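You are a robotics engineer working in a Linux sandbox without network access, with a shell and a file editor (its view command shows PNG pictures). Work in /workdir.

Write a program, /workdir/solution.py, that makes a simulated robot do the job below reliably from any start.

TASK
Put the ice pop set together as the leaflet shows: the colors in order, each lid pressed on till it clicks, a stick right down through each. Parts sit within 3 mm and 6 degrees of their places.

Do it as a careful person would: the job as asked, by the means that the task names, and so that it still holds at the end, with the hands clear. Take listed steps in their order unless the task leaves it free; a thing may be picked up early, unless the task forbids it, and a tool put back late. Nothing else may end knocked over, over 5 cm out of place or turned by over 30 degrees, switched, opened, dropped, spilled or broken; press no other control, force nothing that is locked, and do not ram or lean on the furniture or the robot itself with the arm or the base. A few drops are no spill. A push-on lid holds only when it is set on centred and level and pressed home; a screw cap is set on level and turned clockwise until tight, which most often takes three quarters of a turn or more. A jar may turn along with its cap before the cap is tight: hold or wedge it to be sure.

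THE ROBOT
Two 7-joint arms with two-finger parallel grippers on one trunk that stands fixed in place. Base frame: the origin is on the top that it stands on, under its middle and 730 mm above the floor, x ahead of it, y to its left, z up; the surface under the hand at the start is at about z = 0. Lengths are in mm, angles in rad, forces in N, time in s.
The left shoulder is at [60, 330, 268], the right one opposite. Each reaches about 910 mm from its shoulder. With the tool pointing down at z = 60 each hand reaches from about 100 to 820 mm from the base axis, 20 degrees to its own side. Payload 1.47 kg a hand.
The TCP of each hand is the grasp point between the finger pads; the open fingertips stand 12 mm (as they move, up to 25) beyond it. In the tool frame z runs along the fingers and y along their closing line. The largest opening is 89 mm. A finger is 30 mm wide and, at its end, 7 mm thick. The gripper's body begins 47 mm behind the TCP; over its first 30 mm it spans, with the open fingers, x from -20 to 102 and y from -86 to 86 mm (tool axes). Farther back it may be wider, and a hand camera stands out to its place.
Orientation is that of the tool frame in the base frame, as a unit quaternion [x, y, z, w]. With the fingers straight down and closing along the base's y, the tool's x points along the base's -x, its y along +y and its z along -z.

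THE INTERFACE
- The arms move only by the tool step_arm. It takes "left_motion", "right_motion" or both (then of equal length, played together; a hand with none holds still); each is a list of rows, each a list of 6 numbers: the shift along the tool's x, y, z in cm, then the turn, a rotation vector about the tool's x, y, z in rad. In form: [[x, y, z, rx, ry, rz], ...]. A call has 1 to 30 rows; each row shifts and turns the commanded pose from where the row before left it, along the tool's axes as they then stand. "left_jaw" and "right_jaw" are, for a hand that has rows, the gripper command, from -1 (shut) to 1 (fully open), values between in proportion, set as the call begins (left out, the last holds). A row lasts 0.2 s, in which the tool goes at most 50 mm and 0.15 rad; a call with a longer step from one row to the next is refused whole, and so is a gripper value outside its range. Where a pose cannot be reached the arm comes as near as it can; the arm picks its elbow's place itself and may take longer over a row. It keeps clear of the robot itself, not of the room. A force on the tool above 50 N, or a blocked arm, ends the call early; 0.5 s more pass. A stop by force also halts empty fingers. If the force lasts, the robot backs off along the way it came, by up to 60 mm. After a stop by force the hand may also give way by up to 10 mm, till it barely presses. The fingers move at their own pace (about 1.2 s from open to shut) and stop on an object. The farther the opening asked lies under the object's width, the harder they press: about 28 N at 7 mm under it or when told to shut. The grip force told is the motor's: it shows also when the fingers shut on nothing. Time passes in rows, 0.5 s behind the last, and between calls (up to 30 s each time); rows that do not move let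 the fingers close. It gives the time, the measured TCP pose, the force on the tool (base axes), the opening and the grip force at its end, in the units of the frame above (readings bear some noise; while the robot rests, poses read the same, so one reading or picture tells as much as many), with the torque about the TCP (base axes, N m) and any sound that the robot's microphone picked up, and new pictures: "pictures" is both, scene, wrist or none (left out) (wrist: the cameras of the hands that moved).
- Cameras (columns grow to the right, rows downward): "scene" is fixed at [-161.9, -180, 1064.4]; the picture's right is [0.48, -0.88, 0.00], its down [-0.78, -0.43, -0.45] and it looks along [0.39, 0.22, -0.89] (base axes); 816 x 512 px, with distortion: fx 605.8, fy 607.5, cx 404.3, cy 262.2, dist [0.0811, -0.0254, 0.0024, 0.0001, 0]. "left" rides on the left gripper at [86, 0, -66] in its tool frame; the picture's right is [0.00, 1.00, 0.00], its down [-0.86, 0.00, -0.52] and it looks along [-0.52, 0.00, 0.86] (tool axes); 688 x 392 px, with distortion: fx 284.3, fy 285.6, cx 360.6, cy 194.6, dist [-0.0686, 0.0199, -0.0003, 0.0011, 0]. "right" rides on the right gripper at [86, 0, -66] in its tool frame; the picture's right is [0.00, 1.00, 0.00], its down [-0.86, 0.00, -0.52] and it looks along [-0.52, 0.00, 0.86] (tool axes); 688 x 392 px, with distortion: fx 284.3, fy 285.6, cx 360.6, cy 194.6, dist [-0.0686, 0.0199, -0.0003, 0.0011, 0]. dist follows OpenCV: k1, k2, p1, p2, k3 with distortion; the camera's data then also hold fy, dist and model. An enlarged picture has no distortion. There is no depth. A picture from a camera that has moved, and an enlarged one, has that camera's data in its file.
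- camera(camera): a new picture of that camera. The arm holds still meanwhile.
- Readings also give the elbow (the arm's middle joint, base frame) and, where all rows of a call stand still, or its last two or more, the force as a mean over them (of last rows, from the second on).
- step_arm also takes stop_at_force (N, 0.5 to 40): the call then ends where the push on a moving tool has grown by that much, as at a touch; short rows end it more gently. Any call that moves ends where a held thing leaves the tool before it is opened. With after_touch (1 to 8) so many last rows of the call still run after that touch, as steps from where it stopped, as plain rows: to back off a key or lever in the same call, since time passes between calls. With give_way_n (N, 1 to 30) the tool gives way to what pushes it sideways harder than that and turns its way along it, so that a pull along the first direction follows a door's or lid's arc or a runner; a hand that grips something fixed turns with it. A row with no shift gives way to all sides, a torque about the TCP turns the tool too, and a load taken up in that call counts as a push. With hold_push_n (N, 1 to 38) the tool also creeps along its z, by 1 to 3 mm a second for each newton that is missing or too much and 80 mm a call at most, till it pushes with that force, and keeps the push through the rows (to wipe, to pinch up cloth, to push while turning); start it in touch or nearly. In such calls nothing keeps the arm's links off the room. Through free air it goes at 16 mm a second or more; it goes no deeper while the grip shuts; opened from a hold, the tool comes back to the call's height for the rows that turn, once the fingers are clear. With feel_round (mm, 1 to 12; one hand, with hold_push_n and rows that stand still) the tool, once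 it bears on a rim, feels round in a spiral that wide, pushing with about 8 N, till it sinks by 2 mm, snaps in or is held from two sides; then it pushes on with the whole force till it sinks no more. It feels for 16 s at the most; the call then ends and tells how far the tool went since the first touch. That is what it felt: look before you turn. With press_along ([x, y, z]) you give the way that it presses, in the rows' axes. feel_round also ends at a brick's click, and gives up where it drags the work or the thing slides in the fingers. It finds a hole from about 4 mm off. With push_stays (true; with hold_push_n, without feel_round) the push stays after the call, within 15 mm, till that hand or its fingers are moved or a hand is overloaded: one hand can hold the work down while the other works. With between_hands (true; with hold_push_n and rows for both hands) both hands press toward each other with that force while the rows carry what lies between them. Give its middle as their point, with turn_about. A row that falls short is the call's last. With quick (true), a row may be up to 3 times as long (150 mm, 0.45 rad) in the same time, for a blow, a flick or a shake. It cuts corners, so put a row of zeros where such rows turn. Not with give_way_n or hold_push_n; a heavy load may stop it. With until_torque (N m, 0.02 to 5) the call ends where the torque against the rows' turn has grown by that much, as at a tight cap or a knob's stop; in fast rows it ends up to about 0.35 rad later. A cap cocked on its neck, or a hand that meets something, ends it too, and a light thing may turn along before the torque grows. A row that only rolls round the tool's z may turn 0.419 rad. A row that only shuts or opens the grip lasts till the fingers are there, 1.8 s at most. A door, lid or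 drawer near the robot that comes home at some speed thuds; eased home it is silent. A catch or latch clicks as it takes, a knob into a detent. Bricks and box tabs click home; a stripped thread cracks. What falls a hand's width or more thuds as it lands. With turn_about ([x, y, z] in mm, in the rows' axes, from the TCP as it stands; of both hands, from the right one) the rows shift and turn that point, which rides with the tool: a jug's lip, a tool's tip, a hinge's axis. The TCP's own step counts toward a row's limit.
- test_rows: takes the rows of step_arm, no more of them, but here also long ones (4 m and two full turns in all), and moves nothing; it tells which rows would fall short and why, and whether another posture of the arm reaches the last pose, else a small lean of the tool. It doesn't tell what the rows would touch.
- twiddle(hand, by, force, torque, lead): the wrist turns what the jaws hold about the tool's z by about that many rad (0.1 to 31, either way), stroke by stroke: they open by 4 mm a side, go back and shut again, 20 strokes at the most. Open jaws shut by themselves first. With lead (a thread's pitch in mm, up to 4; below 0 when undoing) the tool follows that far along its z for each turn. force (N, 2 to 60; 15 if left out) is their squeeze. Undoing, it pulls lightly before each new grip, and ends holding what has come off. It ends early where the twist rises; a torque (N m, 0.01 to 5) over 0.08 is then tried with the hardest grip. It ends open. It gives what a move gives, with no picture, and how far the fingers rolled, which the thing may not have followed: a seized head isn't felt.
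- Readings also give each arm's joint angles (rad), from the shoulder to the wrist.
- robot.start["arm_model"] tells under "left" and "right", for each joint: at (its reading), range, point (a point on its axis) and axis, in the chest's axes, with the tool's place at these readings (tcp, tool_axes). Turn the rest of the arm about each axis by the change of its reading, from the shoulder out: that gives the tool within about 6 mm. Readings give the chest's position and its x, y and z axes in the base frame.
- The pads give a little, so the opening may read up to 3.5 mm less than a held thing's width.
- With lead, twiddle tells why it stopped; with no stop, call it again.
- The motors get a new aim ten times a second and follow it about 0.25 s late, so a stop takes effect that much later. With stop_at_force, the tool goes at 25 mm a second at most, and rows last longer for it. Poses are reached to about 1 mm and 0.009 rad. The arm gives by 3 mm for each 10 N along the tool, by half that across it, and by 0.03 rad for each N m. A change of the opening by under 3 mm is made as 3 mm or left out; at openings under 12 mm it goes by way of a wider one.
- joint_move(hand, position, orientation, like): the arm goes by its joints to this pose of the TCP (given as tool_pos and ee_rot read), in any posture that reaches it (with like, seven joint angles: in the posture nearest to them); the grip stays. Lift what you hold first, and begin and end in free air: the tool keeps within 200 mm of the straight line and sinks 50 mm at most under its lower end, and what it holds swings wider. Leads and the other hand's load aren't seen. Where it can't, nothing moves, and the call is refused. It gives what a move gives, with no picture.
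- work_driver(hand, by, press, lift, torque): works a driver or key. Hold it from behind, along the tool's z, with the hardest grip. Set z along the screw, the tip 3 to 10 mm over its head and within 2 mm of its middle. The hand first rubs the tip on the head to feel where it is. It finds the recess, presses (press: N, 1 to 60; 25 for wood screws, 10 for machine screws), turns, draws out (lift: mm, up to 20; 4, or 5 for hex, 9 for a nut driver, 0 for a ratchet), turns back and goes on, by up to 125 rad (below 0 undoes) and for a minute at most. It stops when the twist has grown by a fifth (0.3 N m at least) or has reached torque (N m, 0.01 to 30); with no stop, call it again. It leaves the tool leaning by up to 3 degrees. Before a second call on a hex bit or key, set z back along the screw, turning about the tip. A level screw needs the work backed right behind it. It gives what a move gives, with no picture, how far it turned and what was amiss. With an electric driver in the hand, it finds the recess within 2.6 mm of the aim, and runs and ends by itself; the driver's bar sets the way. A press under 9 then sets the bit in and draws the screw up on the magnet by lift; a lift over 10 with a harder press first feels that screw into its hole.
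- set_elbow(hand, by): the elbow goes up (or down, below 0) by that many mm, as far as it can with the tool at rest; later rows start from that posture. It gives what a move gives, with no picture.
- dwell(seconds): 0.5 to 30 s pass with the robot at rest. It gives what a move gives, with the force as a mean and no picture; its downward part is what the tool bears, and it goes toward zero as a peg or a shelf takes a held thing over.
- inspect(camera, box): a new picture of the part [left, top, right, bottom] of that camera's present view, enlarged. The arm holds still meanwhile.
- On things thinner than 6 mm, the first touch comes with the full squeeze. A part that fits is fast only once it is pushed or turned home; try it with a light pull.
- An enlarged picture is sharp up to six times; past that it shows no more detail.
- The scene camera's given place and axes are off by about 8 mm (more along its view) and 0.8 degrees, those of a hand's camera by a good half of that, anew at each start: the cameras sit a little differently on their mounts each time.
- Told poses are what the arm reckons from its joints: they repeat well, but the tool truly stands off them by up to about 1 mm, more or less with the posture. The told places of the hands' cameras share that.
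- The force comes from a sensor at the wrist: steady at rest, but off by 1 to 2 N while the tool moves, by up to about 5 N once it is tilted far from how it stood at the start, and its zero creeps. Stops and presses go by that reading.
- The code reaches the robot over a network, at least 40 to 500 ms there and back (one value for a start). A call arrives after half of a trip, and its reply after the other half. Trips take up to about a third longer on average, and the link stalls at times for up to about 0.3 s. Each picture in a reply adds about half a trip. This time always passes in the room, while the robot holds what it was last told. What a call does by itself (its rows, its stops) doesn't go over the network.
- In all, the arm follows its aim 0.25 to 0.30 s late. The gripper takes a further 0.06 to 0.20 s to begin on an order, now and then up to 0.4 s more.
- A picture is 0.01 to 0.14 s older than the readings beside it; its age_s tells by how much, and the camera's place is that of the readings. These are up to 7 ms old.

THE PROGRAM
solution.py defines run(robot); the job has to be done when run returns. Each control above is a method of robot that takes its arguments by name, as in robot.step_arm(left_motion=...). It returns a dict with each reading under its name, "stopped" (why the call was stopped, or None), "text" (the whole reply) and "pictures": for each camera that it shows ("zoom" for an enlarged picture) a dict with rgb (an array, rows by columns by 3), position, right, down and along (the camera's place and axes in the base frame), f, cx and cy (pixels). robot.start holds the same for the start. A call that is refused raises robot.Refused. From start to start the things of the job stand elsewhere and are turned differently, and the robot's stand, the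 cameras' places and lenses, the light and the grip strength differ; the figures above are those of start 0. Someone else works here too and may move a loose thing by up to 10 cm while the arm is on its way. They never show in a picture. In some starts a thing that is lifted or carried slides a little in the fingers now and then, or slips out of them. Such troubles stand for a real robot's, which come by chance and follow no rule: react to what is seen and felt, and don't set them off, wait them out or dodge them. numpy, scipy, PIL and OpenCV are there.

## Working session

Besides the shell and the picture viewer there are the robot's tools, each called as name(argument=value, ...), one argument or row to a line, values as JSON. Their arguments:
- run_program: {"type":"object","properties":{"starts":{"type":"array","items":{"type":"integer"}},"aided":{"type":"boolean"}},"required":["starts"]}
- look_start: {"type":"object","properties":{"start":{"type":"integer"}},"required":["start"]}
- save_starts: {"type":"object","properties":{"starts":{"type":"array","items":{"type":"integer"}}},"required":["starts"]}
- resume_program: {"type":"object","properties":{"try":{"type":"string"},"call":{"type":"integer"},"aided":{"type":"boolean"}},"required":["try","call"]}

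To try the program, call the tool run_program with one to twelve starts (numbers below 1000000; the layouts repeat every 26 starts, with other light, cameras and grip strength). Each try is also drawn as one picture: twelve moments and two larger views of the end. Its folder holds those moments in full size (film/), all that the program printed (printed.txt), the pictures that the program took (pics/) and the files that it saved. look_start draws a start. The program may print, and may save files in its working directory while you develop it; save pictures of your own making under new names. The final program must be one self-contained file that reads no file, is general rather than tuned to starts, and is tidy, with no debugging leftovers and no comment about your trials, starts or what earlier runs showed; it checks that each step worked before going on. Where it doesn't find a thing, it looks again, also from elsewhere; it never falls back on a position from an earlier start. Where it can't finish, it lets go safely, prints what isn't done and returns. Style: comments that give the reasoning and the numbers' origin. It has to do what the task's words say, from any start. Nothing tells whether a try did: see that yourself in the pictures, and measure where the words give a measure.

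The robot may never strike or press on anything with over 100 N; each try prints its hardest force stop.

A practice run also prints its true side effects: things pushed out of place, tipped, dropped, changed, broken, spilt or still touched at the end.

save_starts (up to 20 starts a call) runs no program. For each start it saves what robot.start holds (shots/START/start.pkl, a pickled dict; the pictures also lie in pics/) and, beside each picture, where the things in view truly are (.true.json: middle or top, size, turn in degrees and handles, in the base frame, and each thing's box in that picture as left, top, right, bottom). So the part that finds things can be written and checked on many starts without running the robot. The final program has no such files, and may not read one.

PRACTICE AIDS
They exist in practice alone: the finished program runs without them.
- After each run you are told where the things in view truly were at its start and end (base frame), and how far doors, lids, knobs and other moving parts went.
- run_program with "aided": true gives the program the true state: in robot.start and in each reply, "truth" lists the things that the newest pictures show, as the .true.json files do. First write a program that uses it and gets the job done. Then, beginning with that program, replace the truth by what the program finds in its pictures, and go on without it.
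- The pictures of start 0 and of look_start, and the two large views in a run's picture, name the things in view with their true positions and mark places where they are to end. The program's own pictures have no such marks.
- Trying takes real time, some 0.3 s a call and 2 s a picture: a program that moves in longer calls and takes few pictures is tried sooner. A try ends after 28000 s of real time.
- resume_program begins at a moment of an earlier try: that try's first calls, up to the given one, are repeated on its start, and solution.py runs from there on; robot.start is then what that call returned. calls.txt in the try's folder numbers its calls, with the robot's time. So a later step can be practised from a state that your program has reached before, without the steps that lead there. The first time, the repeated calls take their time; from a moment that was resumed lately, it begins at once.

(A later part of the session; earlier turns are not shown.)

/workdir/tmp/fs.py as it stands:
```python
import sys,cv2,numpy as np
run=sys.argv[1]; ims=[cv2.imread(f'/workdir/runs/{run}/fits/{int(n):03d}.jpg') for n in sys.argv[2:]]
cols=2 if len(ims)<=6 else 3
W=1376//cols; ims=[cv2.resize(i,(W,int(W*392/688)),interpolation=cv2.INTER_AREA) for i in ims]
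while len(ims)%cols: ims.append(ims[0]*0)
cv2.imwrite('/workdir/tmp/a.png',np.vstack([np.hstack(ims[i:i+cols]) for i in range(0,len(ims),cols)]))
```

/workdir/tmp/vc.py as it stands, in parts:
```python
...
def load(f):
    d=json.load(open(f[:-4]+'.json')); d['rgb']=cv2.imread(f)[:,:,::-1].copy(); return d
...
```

```bash
cd /workdir && python tmp/fs.py 045_start44 199 201 208 209 210 221; f(){ awk -v a=$2 -v b=$3 '/^   #/{split($1,x,"#"); n=x[2]+0} n>=a&&n<=b' runs/$1/log.txt | grep "PLAN\|TROUBLE\|identify\|placed\|touch\|confirm" | cut -c1-165; }; f 045_start46 770 930; grep -n "#127[01] \|#1268 " runs/045_start44/log.txt | cut -c1-200
```

```text
touch stick off [0.15, 0.11, 0.17]
placed stick off seat [-0.2, 0.5, -0.0, 89.7, -0.0, -0.0] in tray [-98.9, 1.5, 24.0, -166.0, -0.0, -0.0]
PLAN stick right tilt 0 width 6 cost 0.28  [434.5, -366.5, 139.7, 90.4, -0.0, -180.0] [294.0, -7.2, 158.7, 93.7, 0.0, 180.0]
TROUBLE INJECT 434 -366 177
TROUBLE the stick slipped out of the hand
identify stick 0.81 0.98 [434.0, -365.0, 10.5, -50.3, 3.8, 0.0]
identify stick 0.79 0.68 [429.2, -353.9, 7.0, -59.1, 9.0, 0.0]
PLAN stick right tilt 0 width 6 cost 2.17  [440.0, -371.9, 140.1, -74.3, 8.7, 177.7] [294.0, -7.2, 158.7, -86.3, -0.0, -180.0]
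touch stick off [0.5, 1.22, 0.95]
placed stick off seat [2.7, -1.8, 0.0, 165.3, -0.0, -0.1] in tray [-51.9, -0.7, 24.0, 30.6, -0.0, -0.1]
PLAN stick right tilt 0 width 6 cost 0.22  [434.3, -330.5, 139.7, -89.6, 0.0, 180.0] [284.0, -55.7, 158.7, -87.0, -0.0, 180.0]
TROUBLE INJECT 279 -56 218
TROUBLE the stick slipped out of the hand
identify stick 0.60 0.53 [278.5, -54.8, 0.0, 74.0, 0.3, -0.1]
PLAN stick right tilt 0 width 6 cost 0.08  [434.0, -294.5, 139.7, -89.6, 0.0, 180.0] [274.8, -103.5, 158.7, -56.8, 0.0, 180.0]
touch stick off [0.97, -1.23, -0.19]
placed stick off seat [0.8, -0.0, 0.0, 179.8, 0.1, -0.0] in tray [50.0, 2.3, 24.0, -135.3, 0.1, -0.0]
PLAN stick right tilt 0 width 6 cost 0.37  [433.8, -258.5, 139.7, -89.6, 0.0, 180.0] [265.4, -153.3, 158.7, -56.3, -0.0, 180.0]
1823:   #1270 t=1946.9 step_ r [416.4, -188.5, 241.9] F [-0.2, -0.4, 1.4] gap 6.1 q [0.42, -0.29, -0.01, 2.3, -0.07, 1.14, 1.78] {'stop_at_force': 5.0} stopped in row 6 (right hand): the force on the 
1824:   #1271 t=1948.0 step_ r [416.5, -188.5, 241.9] F [0.4, -0.3, 1.3] gap 5.8 q [0.42, -0.29, -0.01, 2.3, -0.07, 1.14, 1.78] {'stop_at_force': 5.0} stopped in row 2 (right hand): the force on the t
```

View /workdir/tmp/a.png

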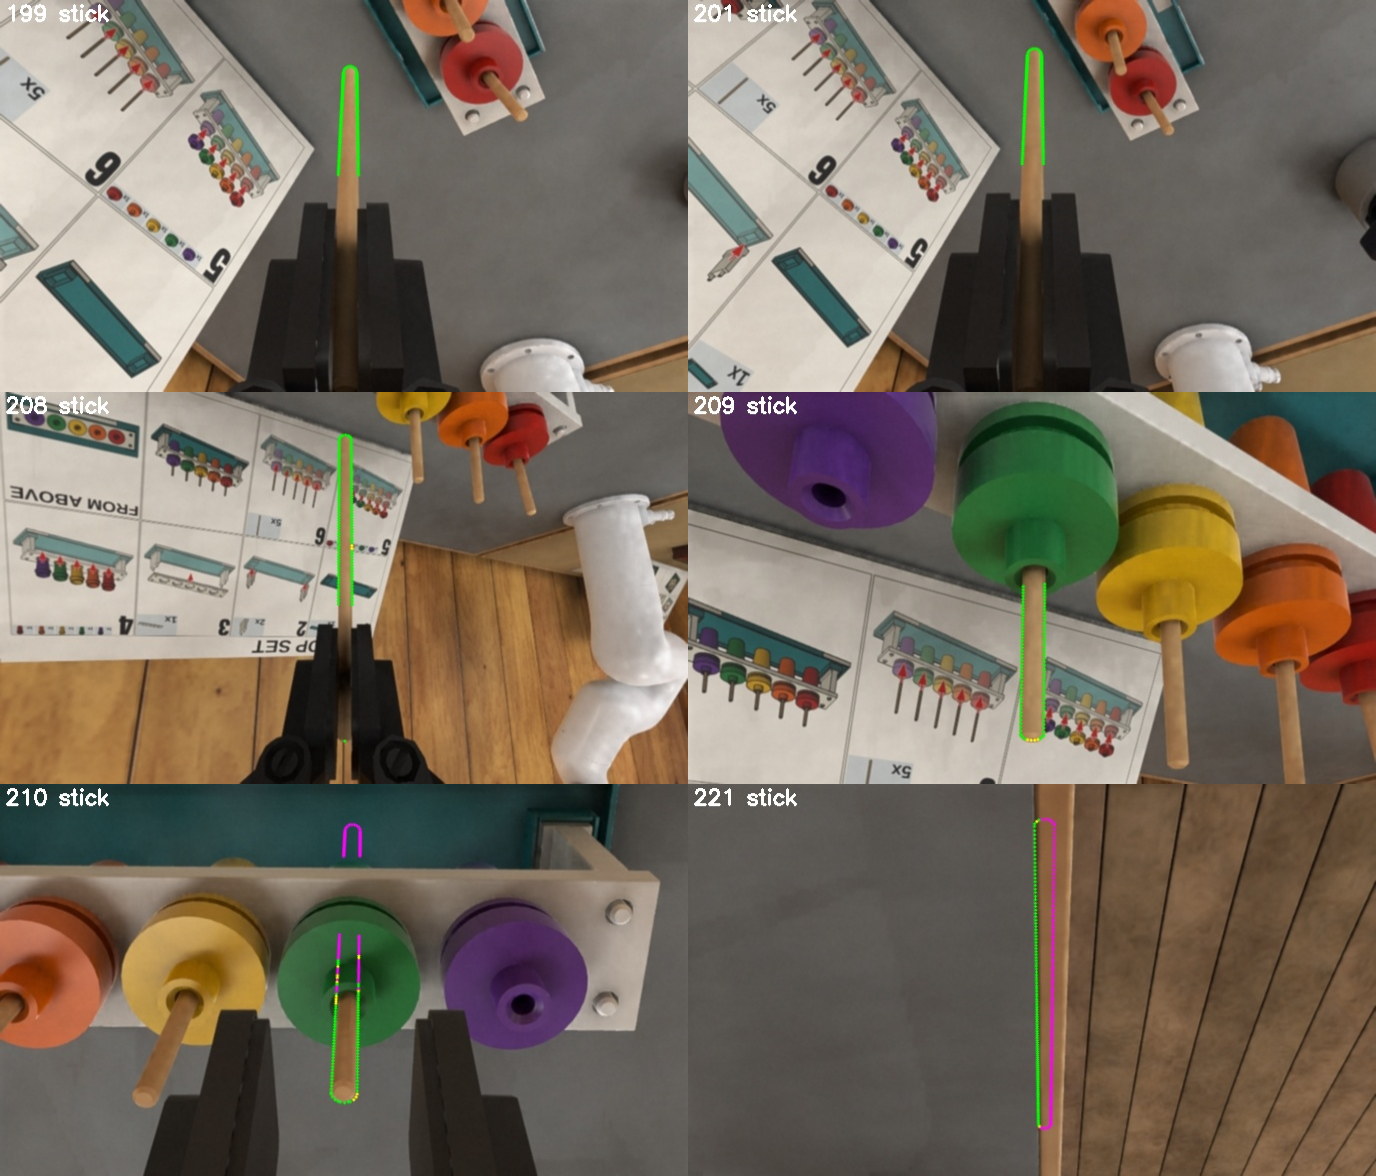

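```bash
cd /workdir && f(){ awk -v a=$2 -v b=$3 '/^   #/{split($1,x,"#"); n=x[2]+0} n>=a&&n<=b' runs/$1/log.txt | grep "PLAN\|TROUBLE\|identify\|placed\|touch\|confirm" | cut -c1-150; }; f 045_start48 1300 1600;  f 045_start48 320 570; grep -h "^identify stick [01]" runs/0[34]*/log.txt | awk '{printf "%s/%s ", $3,$4}'
```

```text
TROUBLE INJECT 177 107 217
TROUBLE the stick slipped out of the hand
identify stick 0.59 0.61 [341.9, -463.6, 3.0, 179.9, 90.0, 0.0]
identify stick 0.80 0.38 [311.9, -462.6, 3.0, 179.6, 90.0, 0.0]
PLAN stick right tilt 45 width 6 cost 15.99  [293.7, -462.5, 28.9, 179.6, -45.0, 180.0] [222.0, 143.3, 140.8, -7.2, 45.0, -180.0]
TROUBLE the stick is not where it was
identify stick 0.68 0.46 [192.5, -462.6, 3.0, 179.6, 90.0, 0.0]
identify stick 0.78 0.50 [219.0, -463.0, 3.0, 179.7, 90.0, 0.0]
PLAN stick right tilt 45 width 6 cost 15.66  [200.8, -462.9, 28.9, 179.7, -45.0, 180.0] [222.0, 143.3, 140.8, -7.2, 45.0, -180.0]
TROUBLE the fingers did not shut on the stick as they should
PLAN stick right tilt 30 width 6 cost 18.05 relay [146.9, -462.3, 29.7, 179.7, -30.0, 180.0] [139.9, -120.0, 29.7, 180.0, -30.0, 180.0]
TROUBLE the fingers did not shut on the stick as they should
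PLAN stick right tilt -15 width 6 cost 8.35  [444.6, -86.8, 142.7, 75.1, 15.0, 180.0] [188.0, 202.7, 161.7, -82.5, 15.0, 180.0]
touch stick off [-0.08, 0.49, -0.35]
placed stick off seat [-1.1, -1.0, -0.0, -89.9, 0.0, -0.3] in tray [49.0, -1.9, 24.0, -164.9, 0.0, -0.3]
PLAN stick left tilt -15 width 6 cost 12.64  [443.5, -46.9, 142.7, -44.9, 15.0, -180.0] [180.3, 250.8, 161.7, -37.6, 15.0, -180.0]
TROUBLE INJECT 207 277 217
TROUBLE the stick slipped out of the hand
identify stick 0.73 0.91 [294.3, 287.9, -0.8, -173.2, 46.2, 0.0]
identify stick 0.59 0.81 [295.4, 287.6, 3.4, -173.2, 46.7, 0.0]
PLAN stick right tilt 30 width 6 cost 23.74  [234.1, 280.4, 98.1, 6.8, 13.3, 180.0] [208.1, 239.1, 133.9, -22.6, 60.0, -180.0]
touch stick off [-0.01, 0.73, -0.3]
placed stick off seat [4.3, 0.8, 0.0, 0.4, 0.0, 0.5] in tray [100.9, 4.0, 24.0, 60.2, 0.0, 0.5]
PLAN stick right tilt -30 width 6 cost 15.78 relay [209.0, -462.9, 29.7, -0.3, 30.0, 180.0] [202.4, -120.0, 29.7, -0.0, 30.0, 180.0]
TROUBLE the stick is not where it was
identify stick 0.56 0.31 [356.0, -458.8, 3.0, -179.7, 90.0, 0.0]
identify stick 0.84 0.41 [327.9, -462.9, 3.0, 179.7, 90.0, 0.0]
PLAN stick right tilt 45 width 6 cost 15.99  [309.7, -462.8, 28.9, 179.7, -45.0, -180.0] [222.0, 143.3, 140.8, -7.2, 45.0, -180.0]
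TROUBLE the fingers did not shut on the stick as they should
PLAN stick right tilt 30 width 6 cost 24.97 relay [261.6, -462.6, 29.7, 179.8, -30.0, -180.0] [199.9, -180.0, 29.7, 180.0, -30.0, 180.0]
TROUBLE the fingers did not shut on the stick as they should
PLAN stick right tilt 0 width 6 cost 45.35 relay [259.9, -462.4, 25.5, 179.7, -0.0, -180.0] [200.0, -150.0, 25.5, -0.0, 0.0, 180.0]
TROUBLE INJECT 240 159 187
TROUBLE the orange mold slipped out of the hand
identify orange mold 0.75 0.60 [180.7, 151.1, 10.3, 7.6, 74.8, -0.0]
identify orange mold 0.77 0.80 [179.9, 150.9, 17.4, 7.4, 77.5, 0.0]
PLAN yellow mold left tilt -23 width 37 cost 16.44  [70.3, 535.1, 95.6, 105.0, 23.0, 180.0] [191.7, 149.8, 115.6, -7.5, 23.0, -180.0]
touch yellow mold off [0.43, 0.22, 17.65]
TROUBLE in place the yellow mold does not go into its place
touch yellow mold off [-0.04, -0.57, 18.17]
TROUBLE in place the yellow mold does not go into its place
touch yellow mold off [-0.87, -0.35, 17.41]
TROUBLE the yellow mold does not go into its place
identify yellow mold 0.73 0.60 [50.3, 152.9, 0.0, -0.0, 0.0, -0.0]
identify yellow mold 0.80 0.40 [51.8, 152.2, 0.0, 1.2, -0.0, 0.0]
PLAN yellow mold right tilt -15 width 37 cost 12.52  [49.5, 156.1, 94.7, -58.8, 15.0, -180.0] [191.2, 144.9, 114.7, 52.4, 15.0, -180.0]
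touch yellow mold off [0.33, 0.78, 18.64]
TROUBLE in place the yellow mold does not go into its place
touch yellow mold off [0.26, 0.3, 18.34]
TROUBLE in place the yellow mold does not go into its place
touch yellow mold off [-0.16, 0.32, 16.05]
TROUBLE the yellow mold does not go into its place
identify yellow mold 0.73 0.63 [49.2, 149.7, 0.0, -0.2, -0.0, 0.0]
identify yellow mold 0.80 0.28 [50.6, 147.9, 0.0, 0.1, -0.0, -0.0]
PLAN yellow mold right tilt -15 width 37 cost 12.55  [47.4, 151.0, 94.7, -44.9, 15.0, -180.0] [189.2, 145.7, 114.7, 22.5, 15.0, -180.0]
TROUBLE INJECT 169 86 212
TROUBLE the yellow mold slipped out of the hand
0.64/0.69 0.82/0.98 0.66/0.48 0.62/1.00 0.39/0.60 0.44/0.27 0.61/0.73 0.68/0.73 0.71/0.95 0.62/0.70 0.71/0.92 0.62/0.90 0.59/0.81 0.82/0.96 0.70/0.87 0.79/0.97 0.71/0.93 0.77/0.93 0.68/0.98 0.82/0.96 0.73/0.95 0.85/0.95 0.52/0.67 0.65/0.77 0.76/0.98 0.83/0.72 0.67/0.88 0.72/0.64 0.63/0.55 0.48/0.59 0.34/0.00 0.67/0.82 0.77/0.97 0.81/0.94 0.81/0.98 0.79/0.68 0.60/0.53 0.71/0.99 0.83/0.83 0.59/0.61 0.80/0.38 0.68/0.46 0.78/0.50 0.73/0.91 0.59/0.81 0.56/0.31 0.84/0.41 0.64/0.39 0.77/0.39 0.58/0.21 0.84/0.44 0.69/0.51 0.80/0.47 0.59/0.27 0.75/0.50 
```

```bash
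cd /workdir && awk '/^   #/{split($1,x,"#"); n=x[2]+0} n>=640&&n<=770' runs/045_start48/log.txt | grep "PLAN\|TROUBLE\|identify\|jaw': -1.0" | cut -c1-130; python - <<'E'
import pickle,glob,numpy as np
for r in ('045_start48','045_start44','045_start43','045_start42'):
    S=pickle.load(open(sorted(glob.glob('/workdir/runs/%s/cp_*'%r))[0],'rb')); print(r,[(np.round(n[:2],2).tolist(),round(float(p)),bool(s)) for n,p,s in S['sides']])
E
grep -n "fit picture" runs/045_start48/log.txt | tail -1; python tmp/fs.py 045_start48 $(awk '/^   #/{split($1,x,"#"); n=x[2]+0} n>=1340&&n<=1405' runs/045_start48/log.txt | grep "fit pic" | awk '{print $3}' | sed -n '1p;4p')
```

```text
PLAN orange mold left tilt -30 width 37 cost 93.88 relay [251.6, 160.2, 55.1, 7.4, 25.1, 180.0] [328.6, 179.2, 43.8, 145.4, 28.6, 
   #661 t=1156.8 step_ l [250.6, 163.3, 55.5] F [0.3, 0.4, -1.4] gap 41.1 q [0.52, -0.1, 0.0, 2.71, 0.34, 0.91, 0.4] {'left_jaw': 
TROUBLE the fingers did not shut on the orange mold as they should
PLAN orange mold right tilt -30 width 37 cost 96.67 relay [250.0, 163.1, 55.1, 7.8, 25.1, -180.0] [328.6, 179.2, 43.8, 145.4, 28.6
   #679 t=1190.2 step_ r [249.5, 160.8, 54.8] F [-0.4, -0.3, -0.3] gap 41.7 q [1.0, 0.6, 0.08, 1.72, 0.34, 1.11, 0.76] {'right_jaw
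TROUBLE the fingers did not shut on the orange mold as they should
PLAN orange mold right tilt 30 width 37 cost 96.78 relay [248.9, 161.2, 55.1, -173.0, -25.1, 180.0] [328.6, 179.2, 43.8, -34.6, -2
   #693 t=1216.9 step_ r [252.0, 160.6, 54.9] F [-0.3, -0.2, -0.4] gap 41.1 q [0.96, 0.6, 0.11, 1.73, 0.33, 1.1, -2.37] {'right_ja
TROUBLE the fingers did not shut on the orange mold as they should
PLAN orange mold left tilt 30 width 37 cost 98.75 relay [251.7, 160.2, 55.1, -173.9, -25.1, 180.0] [328.6, 179.2, 43.8, -34.6, -28
   #710 t=1249.3 step_ l [252.2, 163.5, 55.4] F [0.4, -0.1, -1.3] gap 40.5 q [0.29, -0.09, 0.24, 2.7, 0.35, 0.93, -2.79] {'left_ja
TROUBLE the fingers did not shut on the orange mold as they should
PLAN orange mold left tilt 45 width 37 cost 116.28 relay [257.3, 158.1, 54.2, -158.9, -38.1, 161.3] [324.4, 182.8, 43.1, -28.7, -4
   #724 t=1274.1 step_ l [257.2, 159.4, 54.2] F [0.3, -0.1, -0.7] gap 37.5 q [0.39, 0.2, 0.11, 2.41, 0.25, 1.23, -2.53] {'left_jaw
TROUBLE the left arm finds no way to [324. 187. 144.]
identify orange mold 0.79 0.76 [314.4, 117.6, 13.1, -0.4, 82.4, 0.0]
identify orange mold 0.78 0.59 [313.8, 117.3, 13.1, 0.0, 82.4, -0.0]
PLAN orange mold right tilt 37 width 43 cost 2.89 relay [381.4, 117.3, 35.4, -180.0, -37.0, -180.0] [346.6, 107.3, 70.0, -105.0, 4
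045_start48 [([1.0, 0.01], 757, True), ([-0.01, 1.0], 771, True), ([-1.0, -0.01], 68, True), ([0.01, -1.0], 475, True)]
045_start44 [([0.71, 0.71], 600, True), ([-0.71, 0.71], 230, True), ([-0.71, -0.71], 235, True), ([0.71, -0.71], 1016, True)]
045_start43 [([1.0, 0.01], 739, True), ([-0.01, 1.0], 627, True), ([-1.0, -0.01], 83, True), ([0.01, -1.0], 609, True)]
045_start42 [([1.0, 0.01], 740, True), ([-0.01, 1.0], 764, True), ([-1.0, -0.01], 75, True), ([0.01, -1.0], 459, True)]
2499:      fit picture 286
```

View /workdir/tmp/a.png

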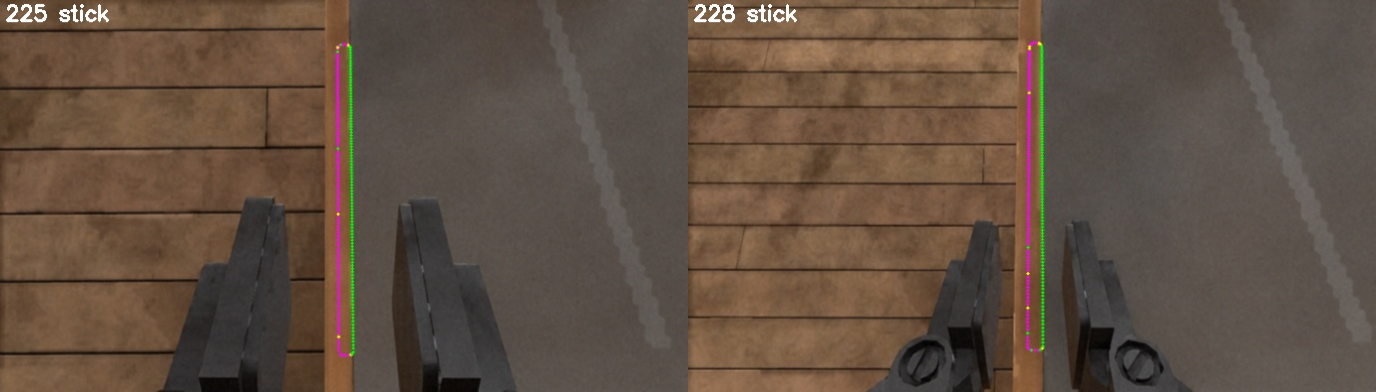

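```bash
cd /workdir && ls src tmp | head -120 && wc -l src/*.py && cat build.sh
```

```text
src:
a_geometry.py
b_vision.py
c_fitting.py
d_finding.py
e_arms.py
f_robot.py
g_survey.py
h_planning.py
i_handling.py
k_job.py
z_dev.py

tmp:
a.png
a1.png
b.png
b_all.py
b_held.py
b_held.sh
b_rest.py
b_slide.py
b_slide_show.py
b_white.py
b_white2.py
b_white3.py
br.sh
cal0.py
cal1.py
callno.py
dev.py
drops.py
e1.py
e10.py
e2.py
e3.py
e4.py
e5.py
e6.py
e7.py
e8.py
e9.py
ed.py
fing.py
fs.py
h1.pkl
h2.pkl
l0.png
l1.png
lay.pkl
lay.py
layouts.pkl
leaf.py
lg.sh
lids.py
lids2.py
lids3.py
m0.npy
m0.png
m1.png
m2.png
main_drop.py
main_final.py
main_full.py
main_p.py
main_r.py
main_survey.py
main_x.py
mc.py
mk.py
mock
mock.py
mont.py
o1
o1.txt
o2
o2.txt
off.py
p_uni.py
pole.py
pr.py
pr2.py
probes.py
prof.py
res.sh
seg.sh
shares.py
sheet.py
simplan.py
slide.py
slides.py
slides2.py
sm.py
src_033
src_035
src_038
src_040
src_ctx5
t1.py
t10.py
t10b.py
t11.py
t19.py
t19b.py
t19c.py
t22.py
t32.py
t40.py
t6.py
t_all.py
t_arm.py
t_b21.py
t_b6.py
t_ball.py
t_board.py
t_dim.py
t_dim2.py
t_fit.py
t_fit2.py
t_g.py
   325 src/a_geometry.py
   222 src/b_vision.py
   183 src/c_fitting.py
   134 src/d_finding.py
   235 src/e_arms.py
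   251 src/f_robot.py
   267 src/g_survey.py
   276 src/h_planning.py
   338 src/i_handling.py
   150 src/k_job.py
    75 src/z_dev.py
  2456 total
#!/bin/bash
cd /workdir; cat src/[a-y]_*.py src/z_dev.py $1 > solution.py; python -m pyflakes solution.py 2>/dev/null; python -c "import ast;ast.parse(open('solution.py').read())"; wc -l solution.py
```

```bash
cd /workdir && cat src/a_geometry.py src/b_vision.py
```

```text
"""Puts the ice pop set together: stands, rack plate, molds, lids, sticks, as on the leaflet.

Everything is found by fitting models of the parts to the hand cameras' pictures. The two arms
disagree by a millimetre or more, so the hand that carries a part also measures its seat.
Lengths are in mm, angles in degrees (joint angles in rad), poses are 4 x 4 matrices.
"""
import collections
import contextlib
import copy
import functools
import itertools

import cv2
import numpy as np
from scipy import ndimage
from scipy.sparse.csgraph import dijkstra
from scipy.spatial.transform import Rotation

HANDS = ("left", "right")
UP = np.array([0.0, 0.0, 1.0])


class Trouble(Exception):
    """A step did not work; the message says which."""


class Blocked(Trouble):
    """An arm did not get where it was sent."""


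class Refusal(Blocked):
    """The robot would not take a call; nothing has moved."""


class Misfit(Trouble):
    """A part, still in the hand, did not go home."""


class Missing(Trouble):
    """A thing is not where it was last seen."""

    def __init__(self, thing, how="is not where it was"):
        super().__init__(f"the {thing.name} {how}")
        self.thing = thing


class Dropped(Missing):
    """A part has left the hand."""


# ---------------------------------------------------------------------------------------------
# Frames
# ---------------------------------------------------------------------------------------------

def frame(at=(0, 0, 0), yaw=0.0, pitch=0.0, roll=0.0):
    pose = np.eye(4)
    pose[:3, :3] = Rotation.from_euler("ZYX", [yaw, pitch, roll], degrees=True).as_matrix()
    pose[:3, 3] = at
    return pose


def screw(step):
    """The pose of six numbers: a shift and a rotation vector."""
    pose = np.eye(4)
    pose[:3, :3] = Rotation.from_rotvec(step[3:], degrees=True).as_matrix()
    pose[:3, 3] = step[:3]
    return pose


def inverse(pose):
    return np.linalg.inv(pose)


def carry(pose, points):
    return np.asarray(points, float) @ pose[:3, :3].T + pose[:3, 3]


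def shifted(pose, by):
    return frame(by) @ pose


def yaw_of(pose):
    """Where the pose heads. Its y tells that, for y stays level when a part tips over."""
    return np.degrees(np.arctan2(-pose[0, 1], pose[1, 1]))


def lean_of(pose):
    """The angle between the pose's z and straight up."""
    return np.degrees(np.arccos(np.clip(pose[2, 2], -1, 1)))


def distance(a, b):
    return np.linalg.norm(a[:3, 3] - b[:3, 3])


def angle_between(a, b):
    return np.degrees(Rotation.from_matrix(a[:3, :3].T @ b[:3, :3]).magnitude())


def wrapped(angle, period=360.0):
    return (angle + period / 2) % period - period / 2


def unit(vectors):
    return vectors / np.maximum(np.linalg.norm(vectors, axis=-1, keepdims=True), 1e-9)


def tool_down(at, yaw=0.0, tilt=0.0):
    """Fingers down. At yaw 0 the camera is on the -x side; at tilt 31 it looks straight down."""
    return frame(at, yaw, 180.0 + tilt)


# ---------------------------------------------------------------------------------------------
# Shapes: unions of convex pieces, for outlines in pictures and for clearance
# ---------------------------------------------------------------------------------------------

class Piece:
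    """A convex piece: its corners, and what encloses it: a box of these half sizes, grown
    sideways by radius and then to all sides by padding."""

    def __init__(self, corners, middle, half, radius=0.0, padding=0.0):
        self.corners = np.array(corners, float)
        self.middle = np.array(middle, float)
        self.size = np.array([*half, radius, padding], float)


def box(x, y, z):
    spans = np.array([x, y, z], float)
    return Piece(list(itertools.product(*spans)), spans.mean(1), abs(np.diff(spans))[:, 0] / 2)


def ring(radius, z, centre=(0, 0), count=40):
    turn = np.arange(count) * 2 * np.pi / count
    return np.c_[centre[0] + radius * np.cos(turn), centre[1] + radius * np.sin(turn),
                 np.full(count, float(z))]


def lathe(*profile, centre=(0, 0)):
    """A turned piece from a convex profile of (radius, z)."""
    radii, heights = np.array(profile, float).T
    return Piece(np.vstack([ring(r, z, centre) for r, z in profile]),
                 (*centre, (heights.min() + heights.max()) / 2),
                 (0, 0, np.ptp(heights) / 2), radii.max())


def outline(x, y, z):
    """A level rectangle, counter-clockwise from above."""
    return np.array([[x[0], y[0], z], [x[1], y[0], z], [x[1], y[1], z], [x[0], y[1], z]], float)


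class Shape:
    """pieces make the silhouette; marks are (paint, loop): level loops of edges inside it,
    with that paint to their left as seen from above; holes are loops that one sees through.
    The paint "any" stands for a change of colour either way."""

    def __init__(self, pieces, marks=(), holes=(), period=0.0, silhouette="own", blind=None, lit=None,
                 solid=None):
        self.pieces, self.marks, self.holes = pieces, marks, holes
        self.solid = solid or pieces    # what is in the way, where that is less than the pieces
        self.period = period            # it looks the same after this turn; 0 if it is round
        self.silhouette = silhouette    # the paint within the silhouette; None if it is of no use
        self.blind = blind              # tells which edge points cannot be trusted
        self.lit = lit                  # the part of it that shows its paint even in the shade
        self.corners = np.vstack([piece.corners for piece in pieces])
        self.low, self.high = self.corners.min(0), self.corners.max(0)
        self.middle = (self.low + self.high) / 2
        self.radius = np.linalg.norm(self.corners - self.middle, axis=1).max()

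    def lying(self, lean):
        """Its pose on the table, with its middle over the origin, when it leans so toward +x."""
        pose = frame(pitch=lean)
        return shifted(pose, -np.r_[carry(pose, self.middle)[:2], carry(pose, self.corners)[:, 2].min()])


class Thing:
    """A part or a piece of the room."""

    def __init__(self, name, shape, paint=None, pose=None):
        self.name, self.shape, self.paint, self.pose = name, shape, paint, pose
        self.grip = None        # its pose in the tool while a hand holds it
        self.base = None        # the tray or block that it stands in
        self.offset = None      # its pose in that base, while the base is looked for
        self.former = None      # its pose before it was picked up or missed
        self.seated = False

    def at(self, pose):
        return Thing(self.name, self.shape, self.paint, pose)

    @property
    def middle(self):
        return carry(self.pose, self.shape.middle)


def capsule(start, end, radius):
    """A thing with round ends between two points."""
    length = np.linalg.norm(np.subtract(end, start))
    ball = [(radius * np.cos(a), radius * np.sin(a)) for a in np.radians([0, 40, 75])]
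    corners = [ring(r, z, count=10) for r, h in ball for z in (-h, length + h)]
    corners += [ring(radius, z, count=10) for z in np.arange(60, length, 60)]
    pose = frame(start)
    pose[:3, :3] = Rotation.align_vectors([np.subtract(end, start)], [UP])[0].as_matrix()
    piece = Piece(np.vstack(corners), (0, 0, length / 2), (0, 0, length / 2), padding=radius)
    return Thing("robot", Shape([piece]), pose=pose)


class Solids:
    """The prisms round the pieces of some things; tells how far points are from them."""

    def __init__(self, things):
        self.things = things
        pieces = [(thing.pose, piece) for thing in things for piece in thing.shape.solid]
        self.poses = np.array([pose for pose, _ in pieces]).reshape(-1, 4, 4)
        self.middles = np.array([carry(pose, piece.middle) for pose, piece in pieces]).reshape(-1, 3)
        self.sizes = np.array([piece.size for _, piece in pieces]).reshape(-1, 5)
        halves = self.sizes[:, :3] + self.sizes[:, 3:4] * (1, 1, 0) + self.sizes[:, 4:]
        self.extents = (abs(self.poses[:, :3, :3]) @ halves[..., None])[..., 0]

    def distance(self, points, within=60.0):
        """Distances beyond within are told as within; inside a prism they are below zero."""
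        flat = points.reshape(-1, 3)
        nearest = np.full(len(flat), float(within))
        columns = np.ascontiguousarray(flat.T)
        lows, highs = self.middles - self.extents - within, self.middles + self.extents + within
        for k in np.flatnonzero((lows < flat.max(0)).all(1) & (highs > flat.min(0)).all(1)):
            near = np.flatnonzero(((columns > lows[k, :, None]) & (columns < highs[k, :, None])).all(0))
            x, y, z = (abs((flat[near] - self.middles[k]) @ self.poses[k, :3, :3]) - self.sizes[k, :3]).T
            side = (np.hypot(np.maximum(x, 0), np.maximum(y, 0))
                    + np.minimum(np.maximum(x, y), 0) - self.sizes[k, 3])
            gap = (np.hypot(np.maximum(side, 0), np.maximum(z, 0))
                   + np.minimum(np.maximum(side, z), 0) - self.sizes[k, 4])
            nearest[near] = np.minimum(nearest[near], gap)
        return nearest.reshape(points.shape[:-1])

    def hide(self, points, eye, step=4.0, margin=1.5):
        """Whether the way from each point to the eye is blocked, or nearly so."""
        if not len(points):
            return np.zeros(0, bool)
        ways = eye - points
        lengths = np.linalg.norm(ways, axis=1)[:, None]
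        along = np.minimum(np.arange(step + 1, lengths.max(), step), lengths - 20) / lengths
        return (self.distance(points[:, None] + along[..., None] * ways[:, None], margin + 2) < margin).any(1)


# The parts' sizes come from enlarged pictures of them, taken from several sides. Each has its
# origin in the middle of its underside. The tray's white strip is on its -y side, so along its
# +x the colours follow as the leaflet's view from above shows them.
COLOURS = ("red", "orange", "yellow", "green", "purple")
PITCH = 50.0                    # between the molds
SOCKET_X, PEG_Y = 138.0, 17.0   # the stands' places in the tray, their pegs' places on them
TRAY_FLOOR, SOCKET_TOP = 4.0, 18.0
STAND_TOP, PEG_TOP = 68.0, 82.0
PLATE_TOP = 10.0
COLLAR_UNDERSIDE, COLLAR_TOP, MOLD_TOP = 62.0, 66.0, 80.0
LID_DECK, LID_TOP = 12.0, 24.0
STICK_LENGTH, STICK_PITCH = 135.0, 36.0
BLOCK_TOP, BLOCK_HOLE_FLOOR = 30.0, 5.0

STRIP = outline((-100, 100), (-45.5, -33.5), TRAY_FLOOR + 0.4)
STRIP_AND_LABELS = Shape([box((-160, 160), (-50, -33), (0, 12))])
SOCKETS = [box((x - 13.5, x + 13.5), (-31.5, 31.5), (TRAY_FLOOR, SOCKET_TOP)) for x in (-SOCKET_X, SOCKET_X)]
TRAY = Shape([box((-160, 160), (-50, 50), (0, 12))] + SOCKETS,
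             marks=[("white", STRIP)], holes=[STRIP], period=360,
             solid=[box((-160, 160), (-50, 50), (0, TRAY_FLOOR))] + SOCKETS
             + [box((-160, 160), (side * 46, side * 50), (0, 12)) for side in (-1, 1)]
             + [box((side * 156, side * 160), (-50, 50), (0, 12)) for side in (-1, 1)],
             # The rim may hide the strip's outer edge, and white labels cover the wall beside it.
             blind=lambda p: (p[:, 1] < -43) & (p[:, 2] < 11) & ((p[:, 2] > 1) | (abs(p[:, 0]) > 96)))
STAND = Shape([box((-10, 10), (-28, 28), (0, 16)), box((-6, 6), (-28, 28), (16, STAND_TOP))]
              + [lathe((3.5, STAND_TOP), (3.5, 80.8), (2.3, PEG_TOP), centre=(0, y))
                 for y in (-PEG_Y, PEG_Y)],
              # In the shade its white sides take the colour of whatever they face.
              marks=[("any", outline((-5.9, 5.9), (-27.9, 27.9), STAND_TOP)),
                     ("any", outline((-9.9, 9.9), (-27.9, 27.9), 16))]
              + [("any", ring(2.3, PEG_TOP, (0, y), 16)) for y in (-PEG_Y, PEG_Y)],
              period=180, silhouette="any", lit=Shape([box((-6, 6), (-28, 28), (STAND_TOP, STAND_TOP + 1))]))
PLATE_HOLES = ([ring(18.23, PLATE_TOP, (PITCH * i, 0))[::-1] for i in range(-2, 3)]
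               + [ring(4.2, PLATE_TOP, (x, y), 16)[::-1]
                  for x in (-SOCKET_X, SOCKET_X) for y in (-PEG_Y, PEG_Y)])
PLATE = Shape([box((-150, 150), (-28, 28), (0, PLATE_TOP))],
              marks=[("white", loop) for loop in
                     PLATE_HOLES + [outline((-150, 150), (-28.1, 28.1), PLATE_TOP)]],
              holes=PLATE_HOLES[:5], period=180, silhouette=None)
MOLD = Shape([lathe((13.2, 0), (18.15, COLLAR_UNDERSIDE)),
              lathe((21.5, COLLAR_UNDERSIDE), (21.5, COLLAR_TOP)),
              lathe((18.5, COLLAR_TOP), (18.5, 79), (17.5, MOLD_TOP))],
             marks=[("light", ring(14.95, MOLD_TOP)[::-1])])
LID = Shape([lathe((22.15, 0), (22.15, LID_DECK)), lathe((8, LID_DECK), (8, LID_TOP))],
            marks=[("light", ring(3.5, 22, count=20)[::-1])])
STICK = Shape([lathe((2.4, 0), (3, 0.6), (3, STICK_LENGTH - 0.6), (2.4, STICK_LENGTH))],
              silhouette="any")
BLOCK = Shape([box((-93, 93), (-30, 30), (0, BLOCK_TOP))], period=180)
# The leaflet lies on a wedge, 420 wide and 303 up its slope, which leans toward its frame's +x.
BOARD_LEAN = 30.0
BOARD = Shape([Piece([(x, y, z) for y in (-210, 210) for x, z in ((0, 0), (0, 303), (170, 98))],
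                     (85, 0, 151.5), (85, 210, 151.5))], period=360, silhouette="any",
              lit=Shape([box((0, 1), (-210, 210), (0, 303))]))

# The leans at which a fallen part comes to rest on the table, as follows from its shape: a stand on
# its foot and top, a mold on its base and collar, a lid on its deck and chimney; or upside down.
FALLEN = {STAND: [94.4], PLATE: [], MOLD: [82.4, 180], LID: [140, 180], STICK: [90]}


def restated(shape, pose, reverse=False):
    """The same place, told so that a round part's y is level. A stick or the plate is the same
    end for end; it is told with its z upward, or with reverse the other way round."""
    if shape in (STICK, PLATE) and (lean_of(pose) > 90) != reverse:
        pose = pose @ frame(2 * shape.middle, roll=180)
    if not shape.period and 3 < lean_of(pose) < 177:
        pose = frame(pose[:3, 3], np.degrees(np.arctan2(pose[1, 2], pose[0, 2])), lean_of(pose))
    return pose


def fingertip_reach(gap):
    """How far the fingertips stand beyond the TCP: they swing on links 55 mm long."""
    return np.sqrt(55.0 ** 2 - (gap / 2 - 9.0) ** 2) - 30.0


def finger_shape(gap):
    """Pads, their backs, knuckles and links, in the tool frame."""
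    tip = fingertip_reach(gap)
    return Shape([box((-wide, wide), (side * (gap / 2 + inner), side * (gap / 2 + outer)),
                      (tip - start, tip - end))
                  for side in (-1, 1) for wide, inner, outer, start, end in
                  ((15, 0, 7, 40, 0), (10, 5, 12, 45, 14), (13, 0, 17, 58, 39),
                   (13, -4, 32, 75, 53))])


# ---------------------------------------------------------------------------------------------
# Pictures
# ---------------------------------------------------------------------------------------------

# Each paint's hue and how far it strays in light and shade, once the table is made gray.
HUES = {"red": (1, 9), "orange": (22, 8), "yellow": (46, 11), "green": (135, 22),
        "purple": (272, 25), "teal": (186, 18), "brown": (18, 14), "wood": (30, 12)}
TOOL_TO_CAMERA = frame((86.5, 0, -67), 0, -31.1) @ frame(yaw=90)   # as the robot tells it


def smoothstep(values, low, high):
    return np.clip((values - low) / (high - low), 0, 1)


class View:
    """A picture with its camera. mount is the camera's true pose in its told one; gray is the
    table's colour, which a wide picture measures for itself."""

    def __init__(self, picture, mount, gap, gray=None, robot=(), arm=None):
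        self.arm = arm
        self.robot = list(robot)        # the robot's own links as they stood, which may be in view
        self.told = np.eye(4)
        axes = np.column_stack([picture[name] for name in ("right", "down", "along")])
        self.told[:3, :3] = Rotation.from_matrix(axes).as_matrix()
        self.told[:3, 3] = picture["position"]
        self.focal = np.array([picture["f"], picture.get("fy", picture["f"])])
        self.centre = np.array([picture["cx"], picture["cy"]])
        self.lens = np.array(picture.get("dist", np.zeros(5)), float)
        self.height, self.width = picture["rgb"].shape[:2]
        self.remount(mount)
        self.mask_fingers(gap)
        rgb = cv2.GaussianBlur(picture["rgb"].astype(np.float32), (0, 0), 0.8)
        self.gray = self._table_colour(rgb) if gray is None else gray
        self.rgb = rgb / self.gray.astype(np.float32)          # the table is now about (1, 1, 1)
        self.hue, self.saturation, self.value = cv2.split(cv2.cvtColor(self.rgb, cv2.COLOR_RGB2HSV))

    def remount(self, mount):
        self.pose = self.told @ mount
        self.eye = self.pose[:3, 3]

    def mask_fingers(self, gap):
        fingers = self.draw(finger_shape(gap), self.told @ inverse(TOOL_TO_CAMERA))
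        self.clear = ~cv2.dilate(fingers, np.ones((3, 3)), iterations=int(self.focal[0] / 40)).astype(bool)

    def with_gap(self, gap):
        view = copy.copy(self)
        view.mask_fingers(gap)
        return view

    def from_tool(self, tool):
        """The same camera with the tool elsewhere, to tell what it would see from there."""
        view = copy.copy(self)
        view.told = tool @ TOOL_TO_CAMERA
        view.remount(np.eye(4))
        return view

    def sees(self, points, obstacles, step):
        pixels = self.project(points)
        seen = sample(self.clear.astype(np.uint8), pixels[None])[0] > 0
        seen[seen] = ~obstacles.hide(points[seen], self.eye, step)
        return seen

    def _table_colour(self, rgb):
        """The table is the commonest gray; the paper is twice as light, the fingers are black."""
        pixels = rgb[self.clear][::7]
        top = pixels.max(1)
        grays = pixels[(np.ptp(pixels, axis=1) < 0.26 * top) & (top > 45) & (top < 165)]
        if len(grays) < 100:
            return np.full(3, 100.0)
        level = grays.mean(1)
        return np.median(grays[abs(level / np.percentile(level, 40) - 1) < 0.25], axis=0)

    def project(self, points):
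        local = (points - self.eye) @ self.pose[:3, :3]
        x, y = np.moveaxis(local[..., :2] / np.maximum(local[..., 2:], 5.0), -1, 0)
        k1, k2, p1, p2 = self.lens[:4]
        r = np.minimum(x * x + y * y, 2.5)      # the lens formula holds within the picture only
        gain = 1 + r * (k1 + r * k2)
        bent = np.stack([x * gain + 2 * p1 * x * y * (r < 2.5) + p2 * (r + 2 * x * x) * (r < 2.5),
                         y * gain + p1 * (r + 2 * y * y) * (r < 2.5) + 2 * p2 * x * y * (r < 2.5)], -1)
        return bent * self.focal + self.centre

    def onto(self, pixels, z):
        """Where the pixels' rays meet the level z."""
        matrix = np.array([[self.focal[0], 0, self.centre[0]], [0, self.focal[1], self.centre[1]],
                           [0, 0, 1]])
        flat = cv2.undistortPoints(np.array(pixels, float).reshape(-1, 1, 2), matrix, self.lens)
        rays = np.c_[flat[:, 0], np.ones(len(flat))] @ self.pose[:3, :3].T
        return self.eye + rays * ((z - self.eye[2]) / np.minimum(rays[:, 2], -1e-3))[:, None]

    def inside(self, pixels, margin=0):
        return ((pixels >= margin) & (pixels <= (self.width - 1 - margin,
                                                 self.height - 1 - margin))).all(-1)

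    def scale_at(self, point):
        """Pixels to the mm at that point."""
        return self.focal[0] / max((point - self.eye) @ self.pose[:3, 2], 30.0)

    def draw(self, shape, pose, window=None):
        """The shape's silhouette as a mask of the picture, or of a (left, top, right, bottom)."""
        left, top, right, bottom = window or (0, 0, self.width, self.height)
        mask = np.zeros((bottom - top, right - left), np.uint8)
        loops = [(piece.corners, 1) for piece in shape.pieces] + [(h, 0) for h in shape.holes]
        for corners, paint in loops:
            pixels = self._in_front(carry(pose, corners))
            if len(pixels):
                hull = cv2.convexHull(np.rint((pixels - (left, top)) * 16).astype(np.int32))
                cv2.fillConvexPoly(mask, hull, paint, shift=4)
        return mask

    def _in_front(self, points):
        """The pixels of those points that are in front of the camera."""
        return np.clip(self.project(points[(points - self.eye) @ self.pose[:3, 2] > 5]), -8000, 8000)

    def silhouette(self, thing):
        return self.draw(thing.shape, thing.pose)

    def window(self, thing, grow=0.0):
        """(left, top, right, bottom) round the thing within the picture; None if out of view."""
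        pixels = self._in_front(carry(thing.pose, thing.shape.corners))
        if not len(pixels):
            return None
        margin = grow * np.ptp(pixels, axis=0).min() + 3
        low = np.maximum(pixels.min(0) - margin, 0).astype(int)
        high = np.minimum(pixels.max(0) + margin, (self.width, self.height)).astype(int)
        return (*low.tolist(), *high.tolist()) if (high - low > 4).all() else None

    def _hue_match(self, paint):
        hue, spread = HUES[paint]
        off = (180 - abs(abs(self.hue - hue) - 180)) / (1.2 * spread)
        return 1 / (1 + np.square(off * off))

    @functools.lru_cache(maxsize=32)
    def likeness(self, paint):
        """How much each pixel looks like that paint, from 0 to 1."""
        if paint in ("white", "paper"):
            # White in shade is no lighter than the table in the light, so compare it with the table
            # close by. That includes sunlit patches, except for paper, which would pass for one.
            table = (self.table_mask() if paint == "paper" else self.table_mask(lightest=1.7)).astype(np.float32)
            nearby = ((cv2.GaussianBlur(table * self.value, (0, 0), 9) + 0.01)
                      / (cv2.GaussianBlur(table, (0, 0), 9) + 0.01))
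            like = smoothstep(self.value / nearby, 1.12, 1.4) * smoothstep(-self.saturation, -0.3, -0.2)
        else:
            like = self._hue_match(paint) * smoothstep(self.value, 0.08, 0.16)
            if paint == "brown":
                like *= smoothstep(self.saturation, 0.2, 0.35) * smoothstep(-self.value, -1.15, -0.85)
            elif paint == "wood":       # paler than the orange parts, lighter than the block
                like *= (smoothstep(self.saturation, 0.15, 0.25) * smoothstep(-self.saturation, -0.72, -0.58)
                         * smoothstep(self.value, 0.8, 1.1))
            elif paint in COLOURS[:3]:
                like *= smoothstep(self.saturation, 0.35, 0.5)
            else:
                like *= smoothstep(self.saturation, 0.2, 0.35)
        return like.astype(np.float32)

    @functools.lru_cache(maxsize=8)
    def slopes(self, paint, blur, coarse):
        """The height of steps in that paint, along the columns and along the rows. The likeness
        ignores shading, which suits a coarse search; the plain amount puts edges where they are."""
        if paint == "light":
            amount = self.value
        elif paint == "any":
            red, green, blue = cv2.split(self.rgb)
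            level = (red + green + blue) / 3 + 0.2
            amount = cv2.merge([0.8 * np.log(level), (red - blue) / level, (green - (red + blue) / 2) / level])
        elif paint == "white":
            amount = self.rgb.min(2)
        elif coarse:
            amount = self.likeness(paint)
        else:
            amount = self._hue_match(paint) * self.saturation * self.value
        amount = cv2.GaussianBlur(amount.astype(np.float32), (0, 0), blur)
        return np.dstack(np.gradient(amount, axis=(1, 0))) * np.float32(2.5 * np.hypot(blur, 1))

    def table_mask(self, lightest=1.22):
        """Large plain gray areas, up to that much lighter than the table mostly is."""
        level = cv2.GaussianBlur(self.value, (0, 0), 1.2)
        slope = np.hypot(*np.gradient(np.log(level + 0.05)))
        plain = (self.saturation < 0.2) & (level > 0.45) & (slope < 0.025) & self.clear
        labels, count = ndimage.label(plain)
        ids = 1 + np.flatnonzero(np.bincount(labels.ravel(), minlength=count + 1)[1:] > 1500)
        if not len(ids):
            return np.zeros_like(plain)
        return np.isin(labels, ids[np.array(ndimage.median(level, labels, ids)) < lightest])


def find_table(views):
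    """The gray table's four edges, from its wooden rim, as (outward normal, distance from the
    origin, whether it was seen). For an edge out of view, the distance is that of the farthest
    bit of table in view."""
    tops, rims = [], []
    for view in views:
        table = view.table_mask()
        wood = (abs(wrapped(view.hue - 30)) < 14) & (view.saturation > 0.3) & (view.value > 0.9)
        beside = cv2.dilate(table.astype(np.uint8), np.ones((11, 11))).astype(bool)
        first = wood & ~cv2.erode(wood.astype(np.uint8), np.ones((3, 3))).astype(bool)
        for found, mask, stride in ((tops, table, 23), (rims, first & beside & view.clear, 1)):
            pixels = np.argwhere(mask)[::stride, ::-1]
            if len(pixels):
                points = view.onto(pixels, 0.0)
                found.append(points[np.linalg.norm(points - view.eye, axis=1) < 1100, :2])
    if not tops or not rims:
        return []
    tops, rims = np.vstack(tops), np.vstack(rims)

    def edge(angle):
        """The count of rim points on the best line with little table beyond it, and its place."""
        normal = np.array([np.cos(np.radians(angle)), np.sin(np.radians(angle))])
        most, bound = np.percentile(tops @ normal, [88, 98])
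        counts, places = np.histogram(rims @ normal, np.arange(most, bound + 300, 4.0))
        counts = np.convolve(counts, [1, 2, 1], "same")
        return counts.max(), places[counts.argmax()], normal, bound

    square = max(np.arange(0, 90, 0.5),
                 key=lambda angle: sum(edge(angle + 90 * k)[0] ** 2 for k in range(4)))
    sides = []
    for angle in square + 90 * np.arange(4):
        count, place, normal, bound = edge(angle)
        sides.append((np.r_[normal, 0.0], place if count > 60 else bound, count > 60))
    return sides
```

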